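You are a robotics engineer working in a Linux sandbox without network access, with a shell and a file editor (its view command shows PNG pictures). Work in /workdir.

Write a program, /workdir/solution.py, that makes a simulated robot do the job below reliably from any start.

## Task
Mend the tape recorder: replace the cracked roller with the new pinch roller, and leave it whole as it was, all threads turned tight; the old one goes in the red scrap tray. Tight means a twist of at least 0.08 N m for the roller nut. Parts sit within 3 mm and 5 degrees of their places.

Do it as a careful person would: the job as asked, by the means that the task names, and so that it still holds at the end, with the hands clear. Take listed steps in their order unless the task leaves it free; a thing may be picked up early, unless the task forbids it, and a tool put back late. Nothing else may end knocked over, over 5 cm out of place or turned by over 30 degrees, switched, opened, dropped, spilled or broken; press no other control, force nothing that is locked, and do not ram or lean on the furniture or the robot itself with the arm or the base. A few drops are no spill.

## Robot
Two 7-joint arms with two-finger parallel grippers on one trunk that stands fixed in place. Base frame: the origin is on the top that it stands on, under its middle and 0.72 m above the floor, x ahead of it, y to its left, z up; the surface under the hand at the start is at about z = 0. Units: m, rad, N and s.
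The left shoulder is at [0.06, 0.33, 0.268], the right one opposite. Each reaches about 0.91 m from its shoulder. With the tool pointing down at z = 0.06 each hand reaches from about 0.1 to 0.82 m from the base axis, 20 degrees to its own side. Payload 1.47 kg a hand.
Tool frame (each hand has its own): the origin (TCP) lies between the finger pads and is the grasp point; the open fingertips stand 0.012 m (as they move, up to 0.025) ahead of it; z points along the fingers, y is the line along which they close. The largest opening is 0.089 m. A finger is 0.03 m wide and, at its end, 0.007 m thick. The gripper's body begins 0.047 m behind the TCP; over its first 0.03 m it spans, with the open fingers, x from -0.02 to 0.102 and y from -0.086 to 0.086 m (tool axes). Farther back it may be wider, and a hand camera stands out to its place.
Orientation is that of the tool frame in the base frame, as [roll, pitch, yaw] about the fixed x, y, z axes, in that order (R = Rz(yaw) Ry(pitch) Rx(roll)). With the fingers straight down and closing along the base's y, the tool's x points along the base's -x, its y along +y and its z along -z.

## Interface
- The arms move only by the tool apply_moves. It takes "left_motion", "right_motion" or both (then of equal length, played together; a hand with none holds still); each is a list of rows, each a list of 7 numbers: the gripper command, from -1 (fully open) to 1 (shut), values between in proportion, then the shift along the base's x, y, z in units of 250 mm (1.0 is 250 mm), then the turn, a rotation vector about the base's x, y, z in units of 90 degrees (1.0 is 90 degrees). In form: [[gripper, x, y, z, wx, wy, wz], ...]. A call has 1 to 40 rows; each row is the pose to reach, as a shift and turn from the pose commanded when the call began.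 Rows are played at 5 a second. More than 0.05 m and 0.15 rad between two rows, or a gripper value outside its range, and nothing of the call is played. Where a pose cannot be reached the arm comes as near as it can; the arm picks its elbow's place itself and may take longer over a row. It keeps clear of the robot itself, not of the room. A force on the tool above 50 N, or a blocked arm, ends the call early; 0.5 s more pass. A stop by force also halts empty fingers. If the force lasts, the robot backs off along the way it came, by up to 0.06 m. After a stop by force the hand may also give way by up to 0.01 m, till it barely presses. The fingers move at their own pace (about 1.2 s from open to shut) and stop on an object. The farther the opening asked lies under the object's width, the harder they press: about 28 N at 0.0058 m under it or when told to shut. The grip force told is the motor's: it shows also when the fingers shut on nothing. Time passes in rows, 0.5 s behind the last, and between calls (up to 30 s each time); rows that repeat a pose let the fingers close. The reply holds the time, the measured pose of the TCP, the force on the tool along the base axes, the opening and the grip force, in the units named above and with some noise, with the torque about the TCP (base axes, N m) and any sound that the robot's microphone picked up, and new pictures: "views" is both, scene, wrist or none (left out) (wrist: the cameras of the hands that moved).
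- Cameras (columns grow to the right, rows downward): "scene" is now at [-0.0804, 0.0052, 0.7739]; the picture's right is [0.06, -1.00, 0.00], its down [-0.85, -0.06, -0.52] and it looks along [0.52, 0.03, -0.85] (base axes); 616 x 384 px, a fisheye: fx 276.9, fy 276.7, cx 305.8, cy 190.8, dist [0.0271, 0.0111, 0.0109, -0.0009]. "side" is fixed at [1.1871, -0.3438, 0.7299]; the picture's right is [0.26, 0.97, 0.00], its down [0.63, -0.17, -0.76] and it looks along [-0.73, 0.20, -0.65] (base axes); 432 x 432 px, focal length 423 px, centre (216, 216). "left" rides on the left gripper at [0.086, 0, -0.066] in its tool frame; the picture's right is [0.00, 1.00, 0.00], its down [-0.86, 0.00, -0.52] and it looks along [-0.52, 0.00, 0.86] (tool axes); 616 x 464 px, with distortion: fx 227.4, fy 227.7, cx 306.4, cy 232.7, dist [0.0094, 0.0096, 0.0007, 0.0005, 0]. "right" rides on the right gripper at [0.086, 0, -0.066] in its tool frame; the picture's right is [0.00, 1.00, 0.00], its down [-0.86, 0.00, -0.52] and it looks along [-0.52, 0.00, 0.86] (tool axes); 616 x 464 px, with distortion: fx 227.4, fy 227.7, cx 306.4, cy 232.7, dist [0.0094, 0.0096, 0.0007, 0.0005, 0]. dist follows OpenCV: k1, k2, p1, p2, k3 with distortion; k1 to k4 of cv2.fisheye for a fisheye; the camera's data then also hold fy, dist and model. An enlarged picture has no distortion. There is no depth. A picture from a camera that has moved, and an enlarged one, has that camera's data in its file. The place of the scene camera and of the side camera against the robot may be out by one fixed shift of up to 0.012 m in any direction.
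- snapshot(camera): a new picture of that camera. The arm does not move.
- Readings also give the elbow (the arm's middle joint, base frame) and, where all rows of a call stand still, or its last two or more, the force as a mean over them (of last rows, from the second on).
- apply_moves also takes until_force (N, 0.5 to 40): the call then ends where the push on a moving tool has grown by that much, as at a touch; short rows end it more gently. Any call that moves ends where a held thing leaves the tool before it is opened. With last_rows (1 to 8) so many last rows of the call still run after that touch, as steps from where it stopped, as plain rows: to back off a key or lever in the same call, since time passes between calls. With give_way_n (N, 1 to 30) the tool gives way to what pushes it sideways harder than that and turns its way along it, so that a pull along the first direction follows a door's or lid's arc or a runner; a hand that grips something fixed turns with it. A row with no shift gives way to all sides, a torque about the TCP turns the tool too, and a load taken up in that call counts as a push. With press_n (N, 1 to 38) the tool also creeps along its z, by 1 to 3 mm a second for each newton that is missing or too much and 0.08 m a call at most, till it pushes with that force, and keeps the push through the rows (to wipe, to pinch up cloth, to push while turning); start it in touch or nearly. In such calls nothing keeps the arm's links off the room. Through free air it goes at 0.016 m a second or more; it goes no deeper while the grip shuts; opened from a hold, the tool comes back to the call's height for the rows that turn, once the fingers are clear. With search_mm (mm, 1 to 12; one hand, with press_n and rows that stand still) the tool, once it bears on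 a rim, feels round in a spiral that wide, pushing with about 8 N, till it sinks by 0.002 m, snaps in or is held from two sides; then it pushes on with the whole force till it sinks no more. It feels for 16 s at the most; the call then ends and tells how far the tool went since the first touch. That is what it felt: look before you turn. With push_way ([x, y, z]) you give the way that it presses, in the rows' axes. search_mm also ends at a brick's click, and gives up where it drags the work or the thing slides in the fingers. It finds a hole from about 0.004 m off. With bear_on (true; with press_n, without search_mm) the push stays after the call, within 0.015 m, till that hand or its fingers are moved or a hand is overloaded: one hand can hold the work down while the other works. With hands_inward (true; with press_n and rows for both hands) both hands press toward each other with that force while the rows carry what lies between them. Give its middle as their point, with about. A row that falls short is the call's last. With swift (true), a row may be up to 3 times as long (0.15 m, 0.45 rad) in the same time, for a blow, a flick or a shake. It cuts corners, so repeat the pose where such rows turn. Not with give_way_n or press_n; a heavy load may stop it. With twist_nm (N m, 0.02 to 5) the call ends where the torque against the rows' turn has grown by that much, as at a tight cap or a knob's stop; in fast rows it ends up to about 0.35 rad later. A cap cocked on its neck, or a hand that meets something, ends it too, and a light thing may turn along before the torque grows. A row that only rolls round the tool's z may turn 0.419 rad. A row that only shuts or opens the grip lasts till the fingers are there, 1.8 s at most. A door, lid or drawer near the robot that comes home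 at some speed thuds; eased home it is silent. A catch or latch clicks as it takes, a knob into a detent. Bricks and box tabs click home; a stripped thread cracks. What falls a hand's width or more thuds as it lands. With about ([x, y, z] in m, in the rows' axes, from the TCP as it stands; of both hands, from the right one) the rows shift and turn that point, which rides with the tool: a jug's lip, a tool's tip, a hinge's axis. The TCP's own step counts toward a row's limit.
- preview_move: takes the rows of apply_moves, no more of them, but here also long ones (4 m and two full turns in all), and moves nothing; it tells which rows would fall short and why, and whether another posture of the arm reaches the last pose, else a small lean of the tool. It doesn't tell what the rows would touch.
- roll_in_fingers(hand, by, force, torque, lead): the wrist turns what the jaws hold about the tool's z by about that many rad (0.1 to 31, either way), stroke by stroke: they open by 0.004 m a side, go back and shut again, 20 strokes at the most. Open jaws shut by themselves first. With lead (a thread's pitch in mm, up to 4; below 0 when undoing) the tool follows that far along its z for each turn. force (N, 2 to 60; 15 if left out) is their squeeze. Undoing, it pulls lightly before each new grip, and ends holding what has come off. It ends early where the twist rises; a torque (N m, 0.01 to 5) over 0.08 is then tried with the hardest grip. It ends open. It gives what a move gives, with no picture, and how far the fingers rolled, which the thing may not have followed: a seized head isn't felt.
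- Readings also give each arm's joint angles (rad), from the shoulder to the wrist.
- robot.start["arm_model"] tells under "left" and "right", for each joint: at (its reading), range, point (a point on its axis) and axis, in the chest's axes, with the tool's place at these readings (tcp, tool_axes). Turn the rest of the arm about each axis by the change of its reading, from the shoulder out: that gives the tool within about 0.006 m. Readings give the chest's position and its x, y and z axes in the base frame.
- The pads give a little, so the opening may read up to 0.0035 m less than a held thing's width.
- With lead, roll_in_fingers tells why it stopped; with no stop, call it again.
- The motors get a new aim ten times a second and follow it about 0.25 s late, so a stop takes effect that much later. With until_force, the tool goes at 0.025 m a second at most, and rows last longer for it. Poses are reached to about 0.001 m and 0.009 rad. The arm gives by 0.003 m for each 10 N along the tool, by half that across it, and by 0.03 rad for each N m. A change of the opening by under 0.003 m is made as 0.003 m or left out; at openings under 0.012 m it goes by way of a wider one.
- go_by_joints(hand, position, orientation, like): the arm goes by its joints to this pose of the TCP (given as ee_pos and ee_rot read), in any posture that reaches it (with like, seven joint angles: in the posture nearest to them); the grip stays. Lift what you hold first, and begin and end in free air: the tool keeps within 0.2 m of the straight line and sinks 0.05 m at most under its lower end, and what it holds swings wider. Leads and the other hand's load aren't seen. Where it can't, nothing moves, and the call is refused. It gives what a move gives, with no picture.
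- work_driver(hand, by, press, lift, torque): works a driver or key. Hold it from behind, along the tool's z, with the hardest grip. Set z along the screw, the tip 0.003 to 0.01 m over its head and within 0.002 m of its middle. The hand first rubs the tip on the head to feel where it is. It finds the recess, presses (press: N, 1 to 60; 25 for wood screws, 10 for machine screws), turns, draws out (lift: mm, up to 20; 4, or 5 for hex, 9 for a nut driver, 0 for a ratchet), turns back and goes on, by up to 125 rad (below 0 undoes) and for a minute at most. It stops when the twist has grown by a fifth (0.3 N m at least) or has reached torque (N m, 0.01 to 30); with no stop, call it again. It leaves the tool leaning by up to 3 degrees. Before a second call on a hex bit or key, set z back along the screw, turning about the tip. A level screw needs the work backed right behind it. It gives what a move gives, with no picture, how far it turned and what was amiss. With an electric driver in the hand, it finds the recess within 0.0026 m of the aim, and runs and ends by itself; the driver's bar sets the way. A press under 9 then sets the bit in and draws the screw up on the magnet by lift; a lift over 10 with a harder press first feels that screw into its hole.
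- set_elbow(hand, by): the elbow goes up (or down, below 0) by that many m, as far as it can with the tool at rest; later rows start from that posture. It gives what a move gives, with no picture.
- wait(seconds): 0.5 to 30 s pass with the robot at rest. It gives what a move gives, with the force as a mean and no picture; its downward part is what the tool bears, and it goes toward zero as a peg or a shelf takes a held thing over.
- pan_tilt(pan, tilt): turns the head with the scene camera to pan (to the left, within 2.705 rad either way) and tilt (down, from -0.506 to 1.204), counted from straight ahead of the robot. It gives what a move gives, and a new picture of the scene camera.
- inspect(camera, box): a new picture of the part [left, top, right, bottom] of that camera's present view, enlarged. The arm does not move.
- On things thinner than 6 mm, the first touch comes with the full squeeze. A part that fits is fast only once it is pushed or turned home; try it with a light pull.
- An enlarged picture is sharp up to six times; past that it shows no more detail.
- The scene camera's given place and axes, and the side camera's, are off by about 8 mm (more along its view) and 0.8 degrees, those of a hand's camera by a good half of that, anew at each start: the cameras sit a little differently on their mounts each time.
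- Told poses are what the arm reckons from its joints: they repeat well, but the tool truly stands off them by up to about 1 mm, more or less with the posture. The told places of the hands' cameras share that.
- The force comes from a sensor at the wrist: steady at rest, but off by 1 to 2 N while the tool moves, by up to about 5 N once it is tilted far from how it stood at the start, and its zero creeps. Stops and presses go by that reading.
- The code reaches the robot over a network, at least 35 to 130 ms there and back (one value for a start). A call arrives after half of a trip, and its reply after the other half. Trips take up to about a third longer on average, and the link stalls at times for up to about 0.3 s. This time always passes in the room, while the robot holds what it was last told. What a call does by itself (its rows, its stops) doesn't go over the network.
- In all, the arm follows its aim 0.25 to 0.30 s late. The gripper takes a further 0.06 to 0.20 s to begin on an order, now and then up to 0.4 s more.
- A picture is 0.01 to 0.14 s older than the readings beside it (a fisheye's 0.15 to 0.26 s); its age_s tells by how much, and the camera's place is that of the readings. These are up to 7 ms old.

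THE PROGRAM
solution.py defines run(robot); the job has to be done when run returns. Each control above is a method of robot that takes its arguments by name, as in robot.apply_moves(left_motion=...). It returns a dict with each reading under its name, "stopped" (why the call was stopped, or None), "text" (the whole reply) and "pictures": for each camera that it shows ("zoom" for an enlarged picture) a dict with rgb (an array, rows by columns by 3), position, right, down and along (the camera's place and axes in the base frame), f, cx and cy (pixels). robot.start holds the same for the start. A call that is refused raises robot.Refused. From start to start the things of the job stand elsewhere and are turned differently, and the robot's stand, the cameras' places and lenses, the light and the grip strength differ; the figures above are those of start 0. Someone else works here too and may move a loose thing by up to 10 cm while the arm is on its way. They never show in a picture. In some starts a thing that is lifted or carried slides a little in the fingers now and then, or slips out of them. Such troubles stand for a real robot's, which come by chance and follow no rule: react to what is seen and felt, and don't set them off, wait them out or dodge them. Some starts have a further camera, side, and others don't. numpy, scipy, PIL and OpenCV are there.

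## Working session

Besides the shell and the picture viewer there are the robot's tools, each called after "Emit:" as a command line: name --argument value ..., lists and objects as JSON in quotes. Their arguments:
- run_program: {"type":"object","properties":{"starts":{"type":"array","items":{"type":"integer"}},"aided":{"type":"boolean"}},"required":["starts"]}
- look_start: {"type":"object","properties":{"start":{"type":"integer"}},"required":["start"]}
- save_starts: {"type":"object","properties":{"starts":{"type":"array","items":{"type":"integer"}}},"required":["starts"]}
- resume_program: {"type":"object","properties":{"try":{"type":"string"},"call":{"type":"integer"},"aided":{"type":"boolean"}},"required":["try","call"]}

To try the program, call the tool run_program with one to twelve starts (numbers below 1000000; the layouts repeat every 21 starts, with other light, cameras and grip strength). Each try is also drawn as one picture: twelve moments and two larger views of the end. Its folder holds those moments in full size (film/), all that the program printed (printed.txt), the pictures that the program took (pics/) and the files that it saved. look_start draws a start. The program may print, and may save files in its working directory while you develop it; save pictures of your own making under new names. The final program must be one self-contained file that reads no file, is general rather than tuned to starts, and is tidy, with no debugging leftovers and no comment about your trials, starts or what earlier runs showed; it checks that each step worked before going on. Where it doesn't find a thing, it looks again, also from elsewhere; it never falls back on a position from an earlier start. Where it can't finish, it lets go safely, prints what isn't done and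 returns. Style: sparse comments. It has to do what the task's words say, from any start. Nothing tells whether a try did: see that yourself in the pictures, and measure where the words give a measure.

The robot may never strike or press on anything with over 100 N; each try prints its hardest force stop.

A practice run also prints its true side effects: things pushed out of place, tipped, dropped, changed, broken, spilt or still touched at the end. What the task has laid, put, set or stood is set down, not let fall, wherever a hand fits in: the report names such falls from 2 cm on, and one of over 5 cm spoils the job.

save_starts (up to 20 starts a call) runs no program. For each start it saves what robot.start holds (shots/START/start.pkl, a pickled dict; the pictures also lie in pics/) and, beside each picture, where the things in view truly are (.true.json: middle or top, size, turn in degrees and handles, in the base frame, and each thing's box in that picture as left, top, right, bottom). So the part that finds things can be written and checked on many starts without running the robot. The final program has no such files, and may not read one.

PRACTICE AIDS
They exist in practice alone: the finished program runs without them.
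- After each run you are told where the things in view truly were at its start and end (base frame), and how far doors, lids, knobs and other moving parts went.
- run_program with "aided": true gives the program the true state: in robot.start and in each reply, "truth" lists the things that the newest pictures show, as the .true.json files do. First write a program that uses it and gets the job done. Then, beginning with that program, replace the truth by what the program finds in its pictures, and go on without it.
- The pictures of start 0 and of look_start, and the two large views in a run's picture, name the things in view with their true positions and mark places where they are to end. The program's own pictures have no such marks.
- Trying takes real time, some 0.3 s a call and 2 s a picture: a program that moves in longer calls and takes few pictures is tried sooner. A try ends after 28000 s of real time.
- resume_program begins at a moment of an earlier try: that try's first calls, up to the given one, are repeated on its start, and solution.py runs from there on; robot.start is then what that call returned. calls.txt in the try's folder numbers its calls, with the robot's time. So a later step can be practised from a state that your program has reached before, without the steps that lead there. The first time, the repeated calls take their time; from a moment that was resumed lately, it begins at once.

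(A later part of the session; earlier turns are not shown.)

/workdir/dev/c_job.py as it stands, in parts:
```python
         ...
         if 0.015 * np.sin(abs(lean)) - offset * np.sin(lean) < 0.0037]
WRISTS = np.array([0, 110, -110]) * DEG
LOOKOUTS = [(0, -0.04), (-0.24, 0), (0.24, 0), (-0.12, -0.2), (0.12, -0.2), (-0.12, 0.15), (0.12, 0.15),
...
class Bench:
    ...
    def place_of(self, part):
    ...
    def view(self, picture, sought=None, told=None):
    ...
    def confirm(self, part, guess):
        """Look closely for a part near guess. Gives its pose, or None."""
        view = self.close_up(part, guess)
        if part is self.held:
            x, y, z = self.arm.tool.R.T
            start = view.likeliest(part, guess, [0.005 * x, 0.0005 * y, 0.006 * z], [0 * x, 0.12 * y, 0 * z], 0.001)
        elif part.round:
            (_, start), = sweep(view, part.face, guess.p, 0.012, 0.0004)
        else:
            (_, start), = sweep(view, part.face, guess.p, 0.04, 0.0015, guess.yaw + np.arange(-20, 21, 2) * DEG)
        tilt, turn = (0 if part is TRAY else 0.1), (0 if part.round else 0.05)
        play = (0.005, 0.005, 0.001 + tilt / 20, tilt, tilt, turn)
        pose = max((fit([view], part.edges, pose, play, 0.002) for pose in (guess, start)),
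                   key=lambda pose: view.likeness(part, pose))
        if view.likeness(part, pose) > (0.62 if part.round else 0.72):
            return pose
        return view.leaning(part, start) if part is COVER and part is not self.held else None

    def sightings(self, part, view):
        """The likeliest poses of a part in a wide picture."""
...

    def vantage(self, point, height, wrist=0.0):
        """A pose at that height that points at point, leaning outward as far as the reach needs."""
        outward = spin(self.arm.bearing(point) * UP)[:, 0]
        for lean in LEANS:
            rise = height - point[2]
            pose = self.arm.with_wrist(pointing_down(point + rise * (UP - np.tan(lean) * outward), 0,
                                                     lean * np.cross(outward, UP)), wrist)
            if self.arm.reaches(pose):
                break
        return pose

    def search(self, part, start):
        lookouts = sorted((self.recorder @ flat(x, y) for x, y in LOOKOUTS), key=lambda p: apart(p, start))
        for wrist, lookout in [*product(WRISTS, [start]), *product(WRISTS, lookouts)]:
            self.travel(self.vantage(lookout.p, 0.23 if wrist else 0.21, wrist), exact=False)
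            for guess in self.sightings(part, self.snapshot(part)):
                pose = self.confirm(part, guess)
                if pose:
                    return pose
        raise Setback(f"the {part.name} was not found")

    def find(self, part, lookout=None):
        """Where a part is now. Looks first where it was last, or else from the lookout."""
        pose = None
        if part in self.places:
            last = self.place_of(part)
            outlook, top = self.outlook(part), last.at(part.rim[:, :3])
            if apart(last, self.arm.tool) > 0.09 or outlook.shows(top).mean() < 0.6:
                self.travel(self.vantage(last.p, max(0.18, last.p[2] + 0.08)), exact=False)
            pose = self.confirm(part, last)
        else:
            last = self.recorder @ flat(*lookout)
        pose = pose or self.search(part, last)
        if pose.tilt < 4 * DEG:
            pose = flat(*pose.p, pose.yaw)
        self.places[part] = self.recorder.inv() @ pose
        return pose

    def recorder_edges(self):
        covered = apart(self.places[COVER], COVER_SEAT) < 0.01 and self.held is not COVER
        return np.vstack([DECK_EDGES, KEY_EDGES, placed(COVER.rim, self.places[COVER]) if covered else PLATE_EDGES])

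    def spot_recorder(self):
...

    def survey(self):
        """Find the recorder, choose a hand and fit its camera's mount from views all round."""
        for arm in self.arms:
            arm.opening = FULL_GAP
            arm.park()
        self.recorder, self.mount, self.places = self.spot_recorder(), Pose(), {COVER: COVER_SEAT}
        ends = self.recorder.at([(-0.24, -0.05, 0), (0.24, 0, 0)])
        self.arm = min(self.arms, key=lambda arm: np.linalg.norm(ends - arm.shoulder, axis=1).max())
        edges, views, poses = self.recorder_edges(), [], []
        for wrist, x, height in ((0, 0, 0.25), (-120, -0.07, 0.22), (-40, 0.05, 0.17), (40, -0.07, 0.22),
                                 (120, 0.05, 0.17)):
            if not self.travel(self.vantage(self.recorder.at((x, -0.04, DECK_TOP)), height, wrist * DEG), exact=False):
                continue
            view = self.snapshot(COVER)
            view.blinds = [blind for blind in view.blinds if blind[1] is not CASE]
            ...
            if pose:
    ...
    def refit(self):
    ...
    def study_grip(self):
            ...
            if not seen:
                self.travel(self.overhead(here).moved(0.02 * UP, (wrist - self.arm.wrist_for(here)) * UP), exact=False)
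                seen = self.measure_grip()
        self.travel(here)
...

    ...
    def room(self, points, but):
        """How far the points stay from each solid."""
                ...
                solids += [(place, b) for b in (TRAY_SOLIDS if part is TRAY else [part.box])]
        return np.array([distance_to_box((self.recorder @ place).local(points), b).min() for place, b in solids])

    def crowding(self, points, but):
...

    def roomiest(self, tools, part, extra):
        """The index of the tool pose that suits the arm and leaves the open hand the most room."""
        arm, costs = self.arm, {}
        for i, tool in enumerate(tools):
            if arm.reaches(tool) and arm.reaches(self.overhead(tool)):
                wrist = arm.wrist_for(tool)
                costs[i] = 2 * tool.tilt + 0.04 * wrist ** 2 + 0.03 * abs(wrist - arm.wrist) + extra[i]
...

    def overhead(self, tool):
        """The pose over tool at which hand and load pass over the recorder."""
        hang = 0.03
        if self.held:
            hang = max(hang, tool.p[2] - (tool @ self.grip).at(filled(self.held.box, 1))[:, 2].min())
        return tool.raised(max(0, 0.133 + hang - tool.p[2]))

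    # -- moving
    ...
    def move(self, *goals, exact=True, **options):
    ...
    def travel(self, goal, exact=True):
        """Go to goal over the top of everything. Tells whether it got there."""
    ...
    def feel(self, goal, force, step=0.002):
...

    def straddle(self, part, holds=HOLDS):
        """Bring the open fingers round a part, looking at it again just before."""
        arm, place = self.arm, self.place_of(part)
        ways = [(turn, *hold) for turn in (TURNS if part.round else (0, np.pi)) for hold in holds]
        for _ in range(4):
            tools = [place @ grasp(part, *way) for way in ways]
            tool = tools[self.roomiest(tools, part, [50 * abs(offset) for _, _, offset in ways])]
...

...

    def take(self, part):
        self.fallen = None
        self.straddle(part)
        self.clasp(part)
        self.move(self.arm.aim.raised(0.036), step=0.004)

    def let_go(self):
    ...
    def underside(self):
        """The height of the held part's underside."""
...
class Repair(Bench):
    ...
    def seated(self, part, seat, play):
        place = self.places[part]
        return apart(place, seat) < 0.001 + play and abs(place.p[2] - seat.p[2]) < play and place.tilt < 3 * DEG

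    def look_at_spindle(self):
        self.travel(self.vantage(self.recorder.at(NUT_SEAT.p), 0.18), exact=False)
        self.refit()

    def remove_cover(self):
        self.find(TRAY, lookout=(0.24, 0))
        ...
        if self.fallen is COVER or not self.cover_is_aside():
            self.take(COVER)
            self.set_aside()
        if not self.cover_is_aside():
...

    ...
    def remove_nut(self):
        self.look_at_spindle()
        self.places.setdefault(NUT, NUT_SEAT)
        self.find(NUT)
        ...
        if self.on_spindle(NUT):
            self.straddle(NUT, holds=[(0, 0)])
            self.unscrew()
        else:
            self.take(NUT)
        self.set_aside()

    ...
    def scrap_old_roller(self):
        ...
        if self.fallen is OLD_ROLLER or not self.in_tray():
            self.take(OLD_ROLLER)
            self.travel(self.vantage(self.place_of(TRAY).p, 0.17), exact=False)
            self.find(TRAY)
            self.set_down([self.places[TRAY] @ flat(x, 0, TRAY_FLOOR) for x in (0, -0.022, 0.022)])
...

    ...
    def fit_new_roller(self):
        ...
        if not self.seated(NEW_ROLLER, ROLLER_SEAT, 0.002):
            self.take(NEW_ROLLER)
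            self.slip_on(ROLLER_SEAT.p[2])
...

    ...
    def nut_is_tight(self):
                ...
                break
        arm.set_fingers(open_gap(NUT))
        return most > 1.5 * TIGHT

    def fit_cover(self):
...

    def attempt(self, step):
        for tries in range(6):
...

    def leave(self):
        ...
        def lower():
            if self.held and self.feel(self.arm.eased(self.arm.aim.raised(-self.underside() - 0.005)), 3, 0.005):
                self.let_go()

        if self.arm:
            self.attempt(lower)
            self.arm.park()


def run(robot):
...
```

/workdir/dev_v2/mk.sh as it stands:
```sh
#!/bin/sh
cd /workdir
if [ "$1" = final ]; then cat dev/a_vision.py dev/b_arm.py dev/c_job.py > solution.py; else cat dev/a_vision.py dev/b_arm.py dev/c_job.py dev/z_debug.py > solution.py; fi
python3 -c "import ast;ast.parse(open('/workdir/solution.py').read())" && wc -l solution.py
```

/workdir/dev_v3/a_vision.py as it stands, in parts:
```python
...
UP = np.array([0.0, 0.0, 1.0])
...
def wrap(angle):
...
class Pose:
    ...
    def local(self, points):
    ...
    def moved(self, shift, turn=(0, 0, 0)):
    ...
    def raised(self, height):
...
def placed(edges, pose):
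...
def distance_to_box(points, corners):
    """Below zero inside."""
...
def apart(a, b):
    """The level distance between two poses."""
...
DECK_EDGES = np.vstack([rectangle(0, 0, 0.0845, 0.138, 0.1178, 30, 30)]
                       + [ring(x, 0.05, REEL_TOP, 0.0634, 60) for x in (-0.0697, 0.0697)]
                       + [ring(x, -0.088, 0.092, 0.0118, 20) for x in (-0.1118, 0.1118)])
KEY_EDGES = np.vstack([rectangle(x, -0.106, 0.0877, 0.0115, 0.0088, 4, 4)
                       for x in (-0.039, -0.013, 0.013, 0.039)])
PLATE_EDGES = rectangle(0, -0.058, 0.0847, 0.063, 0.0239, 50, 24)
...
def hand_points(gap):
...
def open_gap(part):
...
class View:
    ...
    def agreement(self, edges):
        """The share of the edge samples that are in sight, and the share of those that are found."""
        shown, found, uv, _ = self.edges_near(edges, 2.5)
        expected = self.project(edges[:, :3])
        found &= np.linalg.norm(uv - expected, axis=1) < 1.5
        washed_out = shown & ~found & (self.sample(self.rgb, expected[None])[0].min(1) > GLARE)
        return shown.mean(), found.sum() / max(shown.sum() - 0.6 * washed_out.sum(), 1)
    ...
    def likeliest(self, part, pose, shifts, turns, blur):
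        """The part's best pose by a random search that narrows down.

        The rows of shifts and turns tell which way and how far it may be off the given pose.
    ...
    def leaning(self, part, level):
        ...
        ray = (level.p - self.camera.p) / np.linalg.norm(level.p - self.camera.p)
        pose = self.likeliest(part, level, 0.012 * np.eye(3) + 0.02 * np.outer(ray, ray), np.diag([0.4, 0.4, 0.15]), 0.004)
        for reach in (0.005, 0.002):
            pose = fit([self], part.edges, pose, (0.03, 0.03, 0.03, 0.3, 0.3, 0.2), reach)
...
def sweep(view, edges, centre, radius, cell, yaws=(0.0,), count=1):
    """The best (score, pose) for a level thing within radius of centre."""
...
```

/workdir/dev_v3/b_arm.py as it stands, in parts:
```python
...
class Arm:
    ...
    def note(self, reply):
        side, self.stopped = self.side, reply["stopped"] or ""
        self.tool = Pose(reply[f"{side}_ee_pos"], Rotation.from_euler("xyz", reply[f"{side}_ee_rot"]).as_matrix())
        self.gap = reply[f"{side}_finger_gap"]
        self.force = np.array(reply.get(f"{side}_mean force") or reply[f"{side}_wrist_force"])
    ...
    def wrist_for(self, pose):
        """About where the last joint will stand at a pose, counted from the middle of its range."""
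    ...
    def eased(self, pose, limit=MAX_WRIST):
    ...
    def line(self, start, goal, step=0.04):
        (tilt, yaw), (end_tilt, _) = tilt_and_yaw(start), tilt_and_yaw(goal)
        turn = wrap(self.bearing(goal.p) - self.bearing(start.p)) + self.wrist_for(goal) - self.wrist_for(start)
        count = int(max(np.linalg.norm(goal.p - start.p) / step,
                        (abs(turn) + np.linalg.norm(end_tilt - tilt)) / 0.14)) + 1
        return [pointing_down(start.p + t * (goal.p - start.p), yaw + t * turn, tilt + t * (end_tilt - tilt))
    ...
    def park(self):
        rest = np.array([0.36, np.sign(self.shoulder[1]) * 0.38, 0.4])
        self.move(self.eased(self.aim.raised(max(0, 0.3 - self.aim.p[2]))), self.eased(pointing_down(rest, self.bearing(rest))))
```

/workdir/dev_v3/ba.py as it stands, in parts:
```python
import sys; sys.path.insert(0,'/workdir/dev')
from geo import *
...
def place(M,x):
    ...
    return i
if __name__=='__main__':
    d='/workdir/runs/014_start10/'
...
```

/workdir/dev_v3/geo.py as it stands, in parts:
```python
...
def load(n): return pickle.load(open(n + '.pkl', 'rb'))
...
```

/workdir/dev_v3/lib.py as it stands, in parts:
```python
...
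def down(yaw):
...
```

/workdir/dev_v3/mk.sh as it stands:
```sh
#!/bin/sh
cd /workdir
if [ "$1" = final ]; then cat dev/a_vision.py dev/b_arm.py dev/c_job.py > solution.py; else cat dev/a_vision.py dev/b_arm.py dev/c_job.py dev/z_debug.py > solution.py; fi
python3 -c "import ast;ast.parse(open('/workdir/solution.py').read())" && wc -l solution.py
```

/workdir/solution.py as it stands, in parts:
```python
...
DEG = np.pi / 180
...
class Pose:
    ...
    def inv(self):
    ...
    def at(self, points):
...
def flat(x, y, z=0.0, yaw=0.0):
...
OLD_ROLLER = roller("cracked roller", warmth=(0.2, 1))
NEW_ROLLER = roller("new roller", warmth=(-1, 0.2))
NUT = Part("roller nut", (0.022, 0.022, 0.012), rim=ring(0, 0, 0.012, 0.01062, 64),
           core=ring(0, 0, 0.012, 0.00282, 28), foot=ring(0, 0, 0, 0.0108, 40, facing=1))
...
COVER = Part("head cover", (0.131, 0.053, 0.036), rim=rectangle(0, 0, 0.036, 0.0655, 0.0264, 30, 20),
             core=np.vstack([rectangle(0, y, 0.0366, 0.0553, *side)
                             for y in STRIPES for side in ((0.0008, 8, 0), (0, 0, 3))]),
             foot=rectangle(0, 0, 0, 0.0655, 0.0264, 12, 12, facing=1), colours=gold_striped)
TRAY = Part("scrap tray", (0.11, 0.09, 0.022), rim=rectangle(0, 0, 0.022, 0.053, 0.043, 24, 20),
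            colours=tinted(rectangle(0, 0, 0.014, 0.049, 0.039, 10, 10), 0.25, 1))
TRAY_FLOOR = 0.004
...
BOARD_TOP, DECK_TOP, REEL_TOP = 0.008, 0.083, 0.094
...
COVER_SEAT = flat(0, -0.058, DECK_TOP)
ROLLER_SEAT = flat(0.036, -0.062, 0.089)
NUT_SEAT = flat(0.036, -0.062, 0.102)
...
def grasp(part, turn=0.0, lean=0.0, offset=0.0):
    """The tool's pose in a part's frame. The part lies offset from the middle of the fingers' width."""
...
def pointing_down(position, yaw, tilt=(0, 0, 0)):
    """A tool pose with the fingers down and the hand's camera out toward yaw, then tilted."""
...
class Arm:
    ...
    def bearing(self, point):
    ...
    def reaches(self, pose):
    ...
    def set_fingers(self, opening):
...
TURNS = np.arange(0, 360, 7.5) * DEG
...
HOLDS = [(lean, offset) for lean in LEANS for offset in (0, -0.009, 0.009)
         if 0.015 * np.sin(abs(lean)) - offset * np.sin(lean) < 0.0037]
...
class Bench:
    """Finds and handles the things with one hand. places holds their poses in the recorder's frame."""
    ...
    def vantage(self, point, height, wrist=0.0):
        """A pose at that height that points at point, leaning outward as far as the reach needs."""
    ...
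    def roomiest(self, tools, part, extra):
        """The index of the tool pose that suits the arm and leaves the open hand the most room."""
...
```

```bash
cd /workdir; cat > dev/t11.py <<'E'
import sys, pickle, glob
sys.path.insert(0,'/workdir')
import numpy as np
from solution import *
from multiprocessing import Pool
start=pickle.load(open(sorted(glob.glob('/workdir/shots/*/start.pkl'))[0],'rb'))
class R: pass
R.start=start
def test(a):
    x,y,yaw=a
    b=Bench(R); b.recorder=flat(x,y,0,yaw*DEG)
    ends=b.recorder.at([(-0.24,-0.05,0),(0.24,0,0)])
    b.arm=min(b.arms,key=lambda arm: np.linalg.norm(ends-arm.shoulder,axis=1).max())
    rest=np.array([0.36,np.sign(b.arm.shoulder[1])*0.38,0.4]); b.arm.tool=b.arm.aim=pointing_down(rest,b.arm.bearing(rest)); b.arm.wrist=0
    b.places={COVER:COVER_SEAT,TRAY:flat(0.245,-0.04,0.008),NEW_ROLLER:flat(-0.215,-0.062,0.008)}
    bad=[]
    n=0
    for wrist,xx,h in ((0,0,0.25),(-120,-0.07,0.22),(-40,0.05,0.17),(40,-0.07,0.22),(120,0.05,0.17)):
        n+=b.arm.reaches(b.vantage(b.recorder.at((xx,-0.04,DECK_TOP)),h,wrist*DEG))
    if n<4: bad.append(f'survey{n}')
    def pick(part,place,holds=HOLDS,tag=''):
        ways=[(t,*h) for t in (TURNS if part.round else (0,np.pi)) for h in holds]
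        tools=[b.recorder@place@grasp(part,*w) for w in ways]
        try: return grasp(part,*ways[b.roomiest(tools,part,[50*abs(o) for _,_,o in ways])]).inv()
        except Setback: bad.append('pick '+part.name+tag)
    def put(part,grip,spots,turns,tag=''):
        if grip is None: return
        b.held,b.grip=part,grip
        T=[s@flat(0,0,0,t) for s in spots for t in turns]
        try: return T[b.roomiest([b.recorder@t@grip.inv() for t in T],part,[0.15*(i//len(turns)) for i in range(len(T))])]
        except Setback: bad.append('put '+part.name+tag)
        finally: b.held=None
    g=pick(COVER,COVER_SEAT)
    p=put(COVER,g,[flat(x,y,BOARD_TOP) for x in (0.245,-0.245) for y in (0.075,-0.075,0)][:1]+[flat(-0.245,0.075,BOARD_TOP)],(0,np.pi))
    if p is None: return a,b.arm.side,bad
    b.places[COVER]=p
    g=pick(NUT,NUT_SEAT,[(0,0)])
    n=put(NUT,g,[flat(x,-0.04,DECK_TOP) for x in (0.105,-0.105)],TURNS[::2])
    g=pick(OLD_ROLLER,ROLLER_SEAT)
    put(OLD_ROLLER,g,[b.places[TRAY]@flat(x,0,TRAY_FLOOR) for x in (0,-0.022,0.022)],TURNS[::2])
    g=pick(NEW_ROLLER,b.places[NEW_ROLLER]); put(NEW_ROLLER,g,[ROLLER_SEAT],TURNS)
    g=pick(COVER,p,tag=' back'); put(COVER,g,[COVER_SEAT],[0],tag=' back')
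    return a,b.arm.side,bad
if __name__=='__main__':
    rng=np.random.default_rng(0)
    A=[(round(rng.uniform(0.37,0.56),2),round(rng.uniform(-0.18,0.18),2),int(rng.uniform(-180,180))) for _ in range(200)]
    with Pool(8) as P: res=P.map(test,A)
    k=0
    for a,s,bad in res:
        if bad: k+=1; print(a,s,bad)
    print(k,'of',len(A))
E
nproc; time python3 dev/t11.py
```

```text
2
(0.37, 0.11, 148) left ['put cracked roller']
(0.49, 0.08, 15) left ['put cracked roller']
(0.5, -0.04, -131) left ['put head cover']
(0.54, -0.1, 44) left ['pick head cover']
(0.48, -0.07, 61) right ['put cracked roller']
(0.55, -0.01, 92) right ['put cracked roller']
(0.55, -0.14, 82) right ['put cracked roller']
(0.4, 0.17, 140) left ['put cracked roller']
(0.54, -0.1, -135) left ['put head cover']
(0.55, -0.05, 18) left ['pick roller nut', 'put cracked roller', 'put new roller']
(0.49, -0.08, 72) right ['put cracked roller']
(0.54, 0.0, -56) right ['put head cover']
(0.56, -0.07, -114) left ['put head cover']
(0.53, -0.09, -129) left ['put head cover']
(0.56, 0.03, -64) right ['put head cover']
(0.5, -0.07, 75) right ['put cracked roller']
(0.56, 0.1, -5) left ['put cracked roller']
(0.44, -0.03, 14) left ['put cracked roller']
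(0.56, 0.0, 91) right ['put cracked roller']
(0.55, 0.07, 116) right ['pick roller nut', 'put cracked roller', 'put new roller', 'put head cover back']
(0.51, -0.02, 31) left ['put cracked roller']
(0.55, -0.11, 4) right ['put cracked roller']
(0.44, 0.18, 152) left ['put cracked roller']
(0.53, 0.03, -8) right ['put cracked roller']
(0.53, 0.12, -39) right ['put head cover']
(0.54, 0.05, -51) right ['put head cover']
(0.55, -0.04, -120) left ['put head cover']
(0.49, -0.11, -137) left ['put head cover']
(0.54, -0.07, 2) right ['put cracked roller']
29 of 200
real	2m20.881s
user	4m17.635s
sys	0m0.294s
```

```bash
cd /workdir; python3 - <<'E'
p='dev/c_job.py'; s=open(p).read()
def rep(a,b):
    global s
    assert s.count(a)==1,(s.count(a),a)
    s=s.replace(a,b)
rep('''        ends = self.recorder.at([(-0.24, -0.05, 0), (0.24, 0, 0)])
        self.arm = min(self.arms, key=lambda arm: np.linalg.norm(ends - arm.shoulder, axis=1).max())
''','''        self.arm = min(self.arms, key=self.strain)
''')
rep('''    def survey(self):
''','''    def strain(self, arm):
        """How far an arm has to stretch. Over the spindle it cannot gain reach by leaning the hand."""
        points = self.recorder.at([(-0.22, -0.05, 0), (0.24, -0.04, 0), NUT_SEAT.p])
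        return (np.linalg.norm((points - arm.shoulder)[:, :2], axis=1) + (0, 0, 0.09)).max()

    def survey(self):
''')
rep('''            if arm.reaches(tool) and arm.reaches(self.overhead(tool)):
''','''            if self.gets_to(tool):
''')
rep('''    def roomiest(self, tools, part, extra):
''','''    def gets_to(self, tool):
        return self.arm.reaches(tool) and self.arm.reaches(self.overhead(tool))

    def ways_to_hold(self, part, goal):
        """The grasps with which the part can be brought to its goal in the recorder's frame."""
        def serves(turns, hold):
            return not goal or any(self.gets_to(self.recorder @ goal @ grasp(part, turn, *hold)) for turn in turns)

        if part.round:
            return [(turn, *hold) for hold in HOLDS if serves(TURNS, hold) for turn in TURNS]
        return [(turn, *hold) for hold in HOLDS for turn in (0, np.pi) if serves([turn], hold)]

    def roomiest(self, tools, part, extra):
''')
rep('''    def straddle(self, part, holds=HOLDS):
''','''    def straddle(self, part, ways):
''')
rep('''        ways = [(turn, *hold) for turn in (TURNS if part.round else (0, np.pi)) for hold in holds]
        for _ in range(4):
''','''        for _ in range(4):
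''')
rep('''    def take(self, part):
        self.fallen = None
        self.straddle(part)
''','''    def take(self, part, goal=None):
        self.fallen = None
        self.straddle(part, self.ways_to_hold(part, goal))
''')
s=s.replace("self.straddle(NUT, holds=[(0, 0)])","self.straddle(NUT, UPRIGHT)")
rep('''WRISTS = ''','''UPRIGHT = [(turn, 0, 0) for turn in TURNS]
WRISTS = ''')
rep("self.take(OLD_ROLLER)","self.take(OLD_ROLLER, self.places[TRAY])")
rep("self.take(NEW_ROLLER)","self.take(NEW_ROLLER, ROLLER_SEAT)")
rep('''            self.take(NUT)
            self.slip_on''','''            self.take(NUT, NUT_SEAT)
            self.slip_on''')
rep('''        self.take(COVER)
        seat =''','''        self.take(COVER, COVER_SEAT)
        seat =''')
open(p,'w').write(s)

p='dev/t11.py'; s=open(p).read()
rep("b.arm=min(b.arms,key=lambda arm: np.linalg.norm(ends-arm.shoulder,axis=1).max())","b.arm=min(b.arms,key=b.strain)")
rep('''    def pick(part,place,holds=HOLDS,tag=''):
        ways=[(t,*h) for t in (TURNS if part.round else (0,np.pi)) for h in holds]''','''    def pick(part,place,goal=None,tag='',ways=None):
        ways=ways or b.ways_to_hold(part,goal)''')
rep("pick(NUT,NUT_SEAT,[(0,0)])","pick(NUT,NUT_SEAT,ways=UPRIGHT)")
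rep("pick(OLD_ROLLER,ROLLER_SEAT)","pick(OLD_ROLLER,ROLLER_SEAT,b.places[TRAY])")
rep("pick(NEW_ROLLER,b.places[NEW_ROLLER])","pick(NEW_ROLLER,b.places[NEW_ROLLER],ROLLER_SEAT)")
rep("pick(COVER,p,tag=' back')","pick(COVER,p,COVER_SEAT,tag=' back')")
rep("[:1]+[flat(-0.245,0.075,BOARD_TOP)],(0,np.pi))","[:1]+[flat(-0.245,0.075,BOARD_TOP),flat(-0.245,0,BOARD_TOP)],(0,np.pi))")
rep("Pool(8)","Pool(2)")
open(p,'w').write(s)
E
dev/mk.sh final; time python3 dev/t11.py
```

```text
1184 solution.py
(0.54, -0.1, -135) left ['put head cover']
(0.56, 0.03, -64) right ['put head cover']
2 of 200
real	2m24.263s
user	4m35.792s
sys	0m0.150s
```

```bash
cd /workdir; cat > dev/t12.py <<'E'
import sys; sys.path.insert(0,'/workdir'); sys.path.insert(0,'/workdir/dev')
from t11 import *
L=[(0.513,-0.146,140),(0.466,0.133,174),(0.514,0.065,-176),(0.476,0.01,168),(0.517,0.001,-174),(0.432,-0.169,151),(0.451,0.066,169),(0.412,-0.008,168),(0.413,-0.157,141),(0.506,0.084,156),(0.465,0.051,-178),(0.379,0.05,47),(0.553,-0.116,130),(0.507,0.002,170),(0.513,-0.018,-172),(0.444,0.104,-174),(0.442,0.135,-178),(0.492,0.084,165),(0.408,-0.148,140),(0.485,0.128,175),(0.471,0.08,171)]
for i,(x,y,yaw) in enumerate(L):
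    b=Bench(R); b.recorder=flat(x,y,0,yaw*DEG)
    ends=b.recorder.at([(-0.24,-0.05,0),(0.24,0,0)])
    old=min(b.arms,key=lambda arm: np.linalg.norm(ends-arm.shoulder,axis=1).max()).side
    print(i,old,min(b.arms,key=b.strain).side,[round(b.strain(a),2) for a in b.arms], test((x,y,yaw))[2])
E
python3 dev/t12.py; awk 'length>110 {print FILENAME": "FNR": "length}' dev/a_vision.py dev/b_arm.py dev/c_job.py
```

```text
0 right right [np.float64(0.87), np.float64(0.66)] []
1 left left [np.float64(0.65), np.float64(0.8)] []
2 left left [np.float64(0.7), np.float64(0.81)] []
3 left left [np.float64(0.72), np.float64(0.73)] []
4 left left [np.float64(0.72), np.float64(0.78)] []
5 right right [np.float64(0.81), np.float64(0.6)] []
6 left left [np.float64(0.67), np.float64(0.74)] []
7 right right [np.float64(0.67), np.float64(0.66)] []
8 right right [np.float64(0.81), np.float64(0.56)] []
9 left left [np.float64(0.73), np.float64(0.76)] []
10 left left [np.float64(0.66), np.float64(0.76)] []
11 left left [np.float64(0.58), np.float64(0.74)] []
12 right right [np.float64(0.89), np.float64(0.68)] []
13 left left [np.float64(0.74), np.float64(0.75)] []
14 left left [np.float64(0.72), np.float64(0.77)] []
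15 left left [np.float64(0.62), np.float64(0.78)] []
16 left left [np.float64(0.62), np.float64(0.8)] []
17 left left [np.float64(0.7), np.float64(0.77)] []
18 right right [np.float64(0.8), np.float64(0.55)] []
19 left left [np.float64(0.67), np.float64(0.81)] []
20 left left [np.float64(0.68), np.float64(0.76)] []
dev/a_vision.py: 371: 123
dev/b_arm.py: 28: 114
dev/b_arm.py: 60: 112
dev/b_arm.py: 118: 128
dev/c_job.py: 63: 116
dev/c_job.py: 67: 112
dev/c_job.py: 128: 116
dev/c_job.py: 156: 119
dev/c_job.py: 210: 119
dev/c_job.py: 223: 113
dev/c_job.py: 235: 115
dev/c_job.py: 425: 112
dev/c_job.py: 590: 113
```

```bash
cd /workdir; cat > dev/t13.py <<'E'
import sys; sys.path.insert(0,'/workdir'); sys.path.insert(0,'/workdir/dev')
from t11 import *
L={0:(0.513,-0.146,140),4:(0.517,0.001,-174),9:(0.506,0.084,156),11:(0.379,0.05,47),12:(0.553,-0.116,130),13:(0.507,0.002,170),14:(0.513,-0.018,-172)}
def one(i):
    x,y,yaw=L[i]; out=[f'layout {i}']
    for ry in (-0.16,-0.115,-0.06,0,0.035):
        row=''
        for rx in (-0.315,-0.29,-0.26,-0.22,-0.18,-0.17,-0.165,-0.16):
            if np.hypot(rx+0.215,ry+0.062)>0.102: row+=' .  '; continue
            b=Bench(R); b.recorder=flat(x,y,0,yaw*DEG); b.arm=min(b.arms,key=b.strain)
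            rest=np.array([0.36,np.sign(b.arm.shoulder[1])*0.38,0.4]); b.arm.tool=b.arm.aim=pointing_down(rest,b.arm.bearing(rest)); b.arm.wrist=0
            place=flat(rx,ry,0.008 if ry>-0.13 else 0); b.places={NEW_ROLLER:place}; part=NEW_ROLLER
            ways=b.ways_to_hold(part,ROLLER_SEAT); tools=[b.recorder@place@grasp(part,*w) for w in ways]
            try: w=ways[b.roomiest(tools,part,[50*abs(o) for _,_,o in ways])]
            except Setback: row+=' P  '; continue
            b.held,b.grip=part,grasp(part,*w).inv()
            T=[b.recorder@ROLLER_SEAT@flat(0,0,0,t)@b.grip.inv() for t in TURNS]
            try: k=b.roomiest(T,part,[0]*48); row+=f'{abs(w[1])/DEG:2.0f}'+('! ' if b.room(T[k].at(hand_points(open_gap(part))),part).min()<0.0005 else '  ')
            except Setback: row+=' S  '
        out.append(row)
    return '\n'.join(out)
if __name__=='__main__':
    with Pool(2) as P:
        for r in P.map(one,L): print(r)
E
time python3 dev/t13.py; grep -h -E "confirm (new roller|head cover|roller nut|scrap tray).*-> None" runs/02[2-4]_*/printed.txt runs/032_3*/printed.txt | grep -o -E "confirm [a-z ]* guess \[[^]]*\]|T\[[^]]*\]" | paste - - | head -20
```

```text
layout 0
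 .   .   .  14   .   .   .   .  
 .  14  14   7   0   7   0   0  
14   7   7   0   7  14   7   7  
 .   0   0   0   7  14  14   7  
 .   .   .   0   .   .   .   .  
layout 4
 .   .   .   0   .   .   .   .  
 .  14  14   7   7   7   7   7  
28  21  14   7   0   0   0   0  
 .  28  21  14   7   7   7   P  
 .   .   .  21   .   .   .   .  
layout 9
 .   .   .  14   .   .   .   .  
 .  28  21  14   0   0   0   0  
35  28  21  14   0   0   0   0  
 .  28  21  14   0   0   0   0  
 .   .   .   7   .   .   .   .  
layout 11
 .   .   .   0   .   .   .   .  
 .   0   0   0   7  14  14   7  
 0   0   0   0   7  14   7   7  
 .   0   0   0   7  14  14   7  
 .   .   .   0   .   .   .   .  
layout 12
 .   .   .  21   .   .   .   .  
 .  21  14  14   7   7   7   7  
14  14   7   0   7   7   7   7  
 .   0   0   0   7  14  14   7  
 .   .   .   0   .   .   .   .  
layout 13
 .   .   .  14   .   .   .   .  
 .  28  21  14   0   0   0   0  
35  28  21  14   7   7   0   P  
 .  35  28  14   7   7   7   P  
 .   .   .  21   .   .   .   .  
layout 14
 .   .   .   0   .   .   .   .  
 .  14   7   0   7   7   7   7  
28  21  14   7   0   0   0   0  
 .  28  21  14   7   7   7   P  
 .   .   .  21   .   .   .   .  
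confirm new roller guess [-214.3  -59.     8.3]	T[-224.7   -2.1   15.5]
confirm head cover guess [  0.3 -58.2  83.5]	T[ -0.4 -57.1 101. ]
confirm head cover guess [245.   76.    8.3]	T[245.5  74.6  26. ]
confirm new roller guess [-215.2  -59.9    8.4]	T[-201.2  -30.5   14. ]
confirm head cover guess [245.2  74.2   6.6]	T[245.2  74.3  25.9]
confirm new roller guess [-124.9  -60.8  136. ]	T[-205.4  -61.3   14.3]
confirm roller nut guess [ 35.8 -61.6 135. ]	T[  2.5 -69.5  92.3]
confirm head cover guess [245.2  74.5   7.4]	T[231.3  47.   25.7]
real	1m8.493s
user	1m55.419s
sys	0m0.097s
grep: runs/032_3*/printed.txt: No such file or directory
```

```bash
cd /workdir; python3 - <<'E'
def edit(p,pairs):
    s=open(p).read()
    for a,b in pairs:
        assert s.count(a)==1,(s.count(a),a)
        s=s.replace(a,b)
    open(p,'w').write(s)
edit('dev/a_vision.py',[
('''        pose = self.likeliest(part, level, 0.012 * np.eye(3) + 0.02 * np.outer(ray, ray), np.diag([0.4, 0.4, 0.15]), 0.004)
''','''        shifts = 0.012 * np.eye(3) + 0.02 * np.outer(ray, ray)
        pose = self.likeliest(part, level, shifts, np.diag([0.4, 0.4, 0.15]), blur=0.004)
'''),
('''        """The share of the edge samples that are in sight, and the share of those that are found."""
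''','''        """The share of the edge samples that are in sight, and the share of those that are found.

        Samples that are missing in glare count for less.
        """
'''),
('''        """The part's best pose by a random search that narrows down.
''','''        """The part's best pose by a random search that narrows down from edges blurred by blur (m).
'''),
])
edit('dev/b_arm.py',[
('''        self.tool = Pose(reply[f"{side}_ee_pos"], Rotation.from_euler("xyz", reply[f"{side}_ee_rot"]).as_matrix())
''','''        rotation = Rotation.from_euler("xyz", reply[f"{side}_ee_rot"])
        self.tool = Pose(reply[f"{side}_ee_pos"], rotation.as_matrix())
'''),
('''        turn = wrap(self.bearing(goal.p) - self.bearing(start.p)) + self.wrist_for(goal) - self.wrist_for(start)
''','''        turn = wrap(self.bearing(goal.p) - self.bearing(start.p))
        turn += self.wrist_for(goal) - self.wrist_for(start)
'''),
('''        self.move(self.eased(self.aim.raised(max(0, 0.3 - self.aim.p[2]))), self.eased(pointing_down(rest, self.bearing(rest))))
''','''        lifted = self.aim.raised(max(0, 0.3 - self.aim.p[2]))
        self.move(self.eased(lifted), self.eased(pointing_down(rest, self.bearing(rest))))
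'''),
])
edit('dev/c_job.py',[
('''            start = view.likeliest(part, guess, [0.005 * x, 0.0005 * y, 0.006 * z], [0 * x, 0.12 * y, 0 * z], 0.001)
''','''            shifts, turns = [0.005 * x, 0.0005 * y, 0.006 * z], [0 * x, 0.12 * y, 0 * z]
            start = view.likeliest(part, guess, shifts, turns, blur=0.001)
'''),
('''            (_, start), = sweep(view, part.face, guess.p, 0.04, 0.0015, guess.yaw + np.arange(-20, 21, 2) * DEG)
''','''            yaws = guess.yaw + np.arange(-20, 21, 2) * DEG
            (_, start), = sweep(view, part.face, guess.p, 0.04, 0.0015, yaws)
'''),
('''        return np.vstack([DECK_EDGES, KEY_EDGES, placed(COVER.rim, self.places[COVER]) if covered else PLATE_EDGES])
''','''        middle = placed(COVER.rim, self.places[COVER]) if covered else PLATE_EDGES
        return np.vstack([DECK_EDGES, KEY_EDGES, middle])
'''),
('''            if not self.travel(self.vantage(self.recorder.at((x, -0.04, DECK_TOP)), height, wrist * DEG), exact=False):
                continue
''','''            if not self.look_at(self.recorder.at((x, -0.04, DECK_TOP)), height, wrist * DEG):
                continue
'''),
('''    def vantage(self, point, height, wrist=0.0):
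        """A pose at that height that points at point, leaning outward as far as the reach needs."""
''','''    def look_at(self, point, height, wrist=0.0):
        """Point the hand at point from that height, leaning it as far as the reach needs."""
'''),
('''                break
        return pose

    def search''','''                break
        return self.travel(pose, exact=False)

    def search'''),
('''            self.travel(self.vantage(lookout.p, 0.23 if wrist else 0.21, wrist), exact=False)
''','''            self.look_at(lookout.p, 0.23 if wrist else 0.21, wrist)
'''),
('''                self.travel(self.vantage(last.p, max(0.18, last.p[2] + 0.08)), exact=False)
''','''                self.look_at(last.p, max(0.18, last.p[2] + 0.08))
'''),
('''    def look_at_spindle(self):
        self.travel(self.vantage(self.recorder.at(NUT_SEAT.p), 0.18), exact=False)
        self.refit()

''',''),
('''        self.look_at_spindle()
''','''        self.look_at(self.recorder.at(NUT_SEAT.p), 0.18)
        self.refit()
'''),
('''            self.travel(self.vantage(self.place_of(TRAY).p, 0.17), exact=False)
''','''            self.look_at(self.place_of(TRAY).p, 0.17)
'''),
('''                self.travel(self.overhead(here).moved(0.02 * UP, (wrist - self.arm.wrist_for(here)) * UP), exact=False)
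''','''                turn = (wrist - self.arm.wrist_for(here)) * UP
                self.travel(self.overhead(here).moved(0.02 * UP, turn), exact=False)
'''),
('''        return np.array([distance_to_box((self.recorder @ place).local(points), b).min() for place, b in solids])
''','''        points = self.recorder.local(points)
        return np.array([distance_to_box(place.local(points), b).min() for place, b in solids])
'''),
('''        def serves(turns, hold):
            return not goal or any(self.gets_to(self.recorder @ goal @ grasp(part, turn, *hold)) for turn in turns)
''','''        def serves(turns, hold):
            tools = (self.recorder @ goal @ grasp(part, turn, *hold) for turn in turns)
            return not goal or any(map(self.gets_to, tools))
'''),
('''        return apart(place, seat) < 0.001 + play and abs(place.p[2] - seat.p[2]) < play and place.tilt < 3 * DEG
''','''        return (apart(place, seat) < 0.001 + play and abs(place.p[2] - seat.p[2]) < play
                and place.tilt < 3 * DEG)
'''),
('''            if self.held and self.feel(self.arm.eased(self.arm.aim.raised(-self.underside() - 0.005)), 3, 0.005):
                self.let_go()
''','''            if self.held:
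                self.feel(self.arm.eased(self.arm.aim.raised(-self.underside() - 0.005)), 3, 0.005)
                self.let_go()
'''),
])
E
grep -n vantage dev/*.py | grep -v "^dev/t\|old"; awk 'length>110 {print FILENAME": "FNR": "length}' dev/a_vision.py dev/b_arm.py dev/c_job.py; dev/mk.sh final
python3 - <<'E'
import ast,re,collections
s=open('/workdir/solution.py').read(); t=ast.parse(s)
names=set()
for n in ast.walk(t):
    if isinstance(n,(ast.FunctionDef,ast.ClassDef)): names.add(n.name)
    if isinstance(n,ast.Name) and isinstance(n.ctx,ast.Store): names.add(n.id)
    if isinstance(n,ast.Attribute) and isinstance(n.ctx,ast.Store): names.add(n.attr)
    if isinstance(n,ast.arg): names.add(n.arg)
for n in sorted(names):
    if len(re.findall(r'\b'+n+r'\b',s))<2: print('once',n)
E
```

```text
1196 solution.py
once __matmul__
once run
```

```bash
cd /workdir; python3 - <<'E'
def edit(p,pairs):
    s=open(p).read()
    for a,b in pairs:
        assert s.count(a)==1,(s.count(a),a)
        s=s.replace(a,b)
    open(p,'w').write(s)
edit('dev/c_job.py',[
('''            if self.held:
                self.feel(self.arm.eased(self.arm.aim.raised(-self.underside() - 0.005)), 3, 0.005)
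                self.let_go()
''','''            table = self.arm.eased(self.arm.aim.raised(-self.underside() - 0.005))
            if self.feel(table, 3, 0.005):
                self.let_go()
'''),
('''        if self.arm:
            self.attempt(lower)
            self.arm.park()
''','''        if self.held:
            with suppress(Setback, self.robot.Refused):
                lower()
        if self.arm:
            self.arm.park()
'''),
])
E
sed -n '/def leave/,/^def run/p' dev/c_job.py
```

```text
    def leave(self):
        """Set down whatever is still held, right below if need be, and draw the hand back."""
        def lower():
            table = self.arm.eased(self.arm.aim.raised(-self.underside() - 0.005))
            if self.feel(table, 3, 0.005):
                self.let_go()

        if self.held:
            with suppress(Setback, self.robot.Refused):
                lower()
        if self.arm:
            self.arm.park()


def run(robot):
```

```bash
cd /workdir; python3 - <<'E'
p='dev/c_job.py'; s=open(p).read()
i=s.index("    def attempt(self, step):"); j=s.index("def run(robot):")
s=s[:i]+'''    def put_down_here(self):
        if self.feel(self.arm.eased(self.arm.aim.raised(-self.underside() - 0.005)), 3, 0.005):
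            self.let_go()

    def works(self, *steps):
        try:
            for step in steps:
                step()
        except (Setback, self.robot.Refused) as setback:
            print("setback:", setback)
            return False
        return True

    def attempt(self, step):
        return self.works(step) or any(self.works(self.recover, step) for _ in range(5))

    def leave(self):
        """Put down what is still held, right below the hand if need be, and draw the hand back."""
        if not self.works(self.recover) and self.held:
            self.works(self.put_down_here)
        if self.arm:
            self.works(self.arm.park)


'''+s[j:]
def rep(a,b):
    global s
    assert s.count(a)==1,(s.count(a),a)
    s=s.replace(a,b)
rep('''        arm.set_fingers(open_gap(NUT))
        return most''','''        arm.set_fingers(open_gap(NUT))
        print(f"the nut stands a twist of {most:.2f} N m")
        return most''')
open(p,'w').write(s)
E
dev/mk.sh final; sed -n '/^class Repair/,$p' solution.py
```

```text
1198 solution.py
class Repair(Bench):
    """Each step first sees how things stand, so it can be taken up again after a setback."""

    def on_spindle(self, part):
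        return apart(self.places[part], NUT_SEAT) < 0.0025 and self.places[part].p[2] < SPINDLE_TOP - 0.002

    def seated(self, part, seat, play):
        place = self.places[part]
        return (apart(place, seat) < 0.001 + play and abs(place.p[2] - seat.p[2]) < play
                and place.tilt < 3 * DEG)

    def remove_cover(self):
        self.find(TRAY, lookout=(0.24, 0))
        self.find(COVER)
        if self.fallen is COVER or not self.cover_is_aside():
            self.take(COVER)
            self.set_aside()
        if not self.cover_is_aside():
            raise Setback("the cover does not lie on the board")

    def cover_is_aside(self):
        return self.places[COVER].p[2] < BOARD_TOP + 0.008 and self.places[COVER].tilt < 6 * DEG

    def remove_nut(self):
        self.look_at(self.recorder.at(NUT_SEAT.p), 0.18)
        self.refit()
        self.places.setdefault(NUT, NUT_SEAT)
        self.find(NUT)
        if apart(self.places[NUT], NUT_SEAT) > 0.03:
            return
        if self.on_spindle(NUT):
            self.straddle(NUT, UPRIGHT)
            self.unscrew()
        else:
            self.take(NUT)
        self.set_aside()

    def unscrew(self):
        grip = self.arm.tool.inv() @ self.place_of(NUT)
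        for _ in range(6):
            if "come off" in self.arm.roll(by=-31, lead=-0.8, force=30):
                self.arm.opening, self.held, self.grip = 0, NUT, grip
                self.check_hold()
                self.measure_grip()
                if self.feel(self.arm.eased(self.arm.aim.raised(0.012), 160 * DEG), 8, 0.001):
                    self.let_go()
                    raise Setback("the nut still hangs on its thread")
                return
            self.centre_on_nut()
        raise Setback("the nut does not come off")

    def centre_on_nut(self):
        """Set the open fingers round the nut again, as it has moved along its thread."""
        x, y, z = self.find(NUT).p
        if apart(self.places[NUT], NUT_SEAT) > 0.003:
            raise Setback("the nut is not on the spindle")
        height = max(z, self.recorder.at(NUT_SEAT.p)[2]) + grasp(NUT).p[2]
        self.travel(self.arm.eased(pointing_down((x, y, height), self.arm.tool.yaw), 150 * DEG))

    def scrap_old_roller(self):
        self.places.setdefault(OLD_ROLLER, ROLLER_SEAT)
        self.find(TRAY)
        self.find(OLD_ROLLER)
        if self.fallen is OLD_ROLLER or not self.in_tray():
            self.take(OLD_ROLLER, self.places[TRAY])
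            self.look_at(self.place_of(TRAY).p, 0.17)
            self.find(TRAY)
            self.set_down([self.places[TRAY] @ flat(x, 0, TRAY_FLOOR) for x in (0, -0.022, 0.022)])
            self.find(TRAY)
        if not self.in_tray():
            raise Setback("the cracked roller does not lie in the tray")

    def in_tray(self):
        x, y, z = np.abs(self.places[TRAY].local(self.places[OLD_ROLLER].p))
        return x < 0.04 and y < 0.03 and z < 0.012

    def fit_new_roller(self):
        self.find(NEW_ROLLER, lookout=(-0.22, -0.04))
        if not self.seated(NEW_ROLLER, ROLLER_SEAT, 0.002):
            self.take(NEW_ROLLER, ROLLER_SEAT)
            self.slip_on(ROLLER_SEAT.p[2])
            self.move(self.arm.aim.raised(0.045), step=0.015)
            self.find(NEW_ROLLER)
        if not self.seated(NEW_ROLLER, ROLLER_SEAT, 0.002):
            raise Setback("the new roller does not sit on its collar")

    def fit_nut(self):
        self.find(NUT)
        if self.on_spindle(NUT):
            self.straddle(NUT, UPRIGHT)
        else:
            self.take(NUT, NUT_SEAT)
            self.slip_on(THREAD_START)
        for _ in range(6):
            self.centre_on_nut()
            if "twist" in self.arm.roll(by=31, lead=0.8, force=20, torque=1.5 * TIGHT):
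                self.centre_on_nut()
                if self.seated(NUT, NUT_SEAT, 0.001) and self.nut_is_tight():
                    self.move(self.arm.aim.raised(0.04), step=0.015)
                    return
        raise Setback("the nut does not turn down tight")

    def nut_is_tight(self):
        """Twist the nut home in small steps and read the torque that it stands."""
        arm = self.arm
        idle, most = arm.twist, 0
        arm.set_fingers(0)
        for _ in range(50):
            arm.play([arm.aim.moved(0, -0.016 * UP)])
            most = max(most, arm.twist - idle)
            if most > 2.5 * TIGHT:
                break
        arm.set_fingers(open_gap(NUT))
        print(f"the nut stands a twist of {most:.2f} N m")
        return most > 1.5 * TIGHT

    def fit_cover(self):
        self.find(COVER)
        self.take(COVER, COVER_SEAT)
        seat = self.bring([COVER_SEAT], 0.04)
        self.refit()
        tool = self.tool_for(seat)
        self.move(tool.raised(0.036))
        self.arm.heard = ""
        self.feel(tool.raised(-0.002), 4, 0.0015)
        if not self.is_down(seat.p[2] + 0.004):
            raise Setback("the cover does not go over the heads")
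        self.press_home()
        self.let_go()
        self.move(self.arm.aim.raised(0.05), step=0.015)
        self.refit()
        self.find(COVER)
        if not self.seated(COVER, COVER_SEAT, 0.004):
            raise Setback("the cover does not sit in its place")

    def press_home(self):
        """Press in small steps, giving way to sideways forces, until the cover snaps in."""
        arm = self.arm
        idle = arm.force
        for _ in range(14):
            push = arm.force - idle
            if "snap" in arm.heard or push[2] > 34 or self.underside() < COVER_SEAT.p[2] - 0.004:
                break
            arm.play([arm.aim.moved([*0.00012 * push[:2], -0.0018])] * 3)
        arm.play(arm.line(arm.aim, arm.tool, 0.004) + [arm.tool] * 2)
        if "snap" not in arm.heard:
            raise Setback("the cover did not snap in")

    def recover(self):
        """Put down what is held and lift the hand clear."""
        if not self.arm:
            return
        if self.held:
            self.move(self.overhead(self.arm.aim), exact=False)
            self.set_aside()
        self.arm.set_fingers(max(self.arm.gap + 0.006, 0.035))
        self.move(self.overhead(self.arm.aim), exact=False)

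    def put_down_here(self):
        if self.feel(self.arm.eased(self.arm.aim.raised(-self.underside() - 0.005)), 3, 0.005):
            self.let_go()

    def works(self, *steps):
        try:
            for step in steps:
                step()
        except (Setback, self.robot.Refused) as setback:
            print("setback:", setback)
            return False
        return True

    def attempt(self, step):
        return self.works(step) or any(self.works(self.recover, step) for _ in range(5))

    def leave(self):
        """Put down what is still held, right below the hand if need be, and draw the hand back."""
        if not self.works(self.recover) and self.held:
            self.works(self.put_down_here)
        if self.arm:
            self.works(self.arm.park)


def run(robot):
    repair = Repair(robot)
    steps = [("find the tape recorder", repair.survey),
             ("take the head cover off", repair.remove_cover),
             ("take the roller nut off", repair.remove_nut),
             ("put the cracked roller in the scrap tray", repair.scrap_old_roller),
             ("fit the new roller", repair.fit_new_roller),
             ("screw the roller nut tight", repair.fit_nut),
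             ("press the head cover on", repair.fit_cover)]
    while steps and repair.attempt(steps[0][1]):
        print("done:", steps.pop(0)[0])
    repair.leave()
    for text, _ in steps:
        print("NOT DONE:", text)
```

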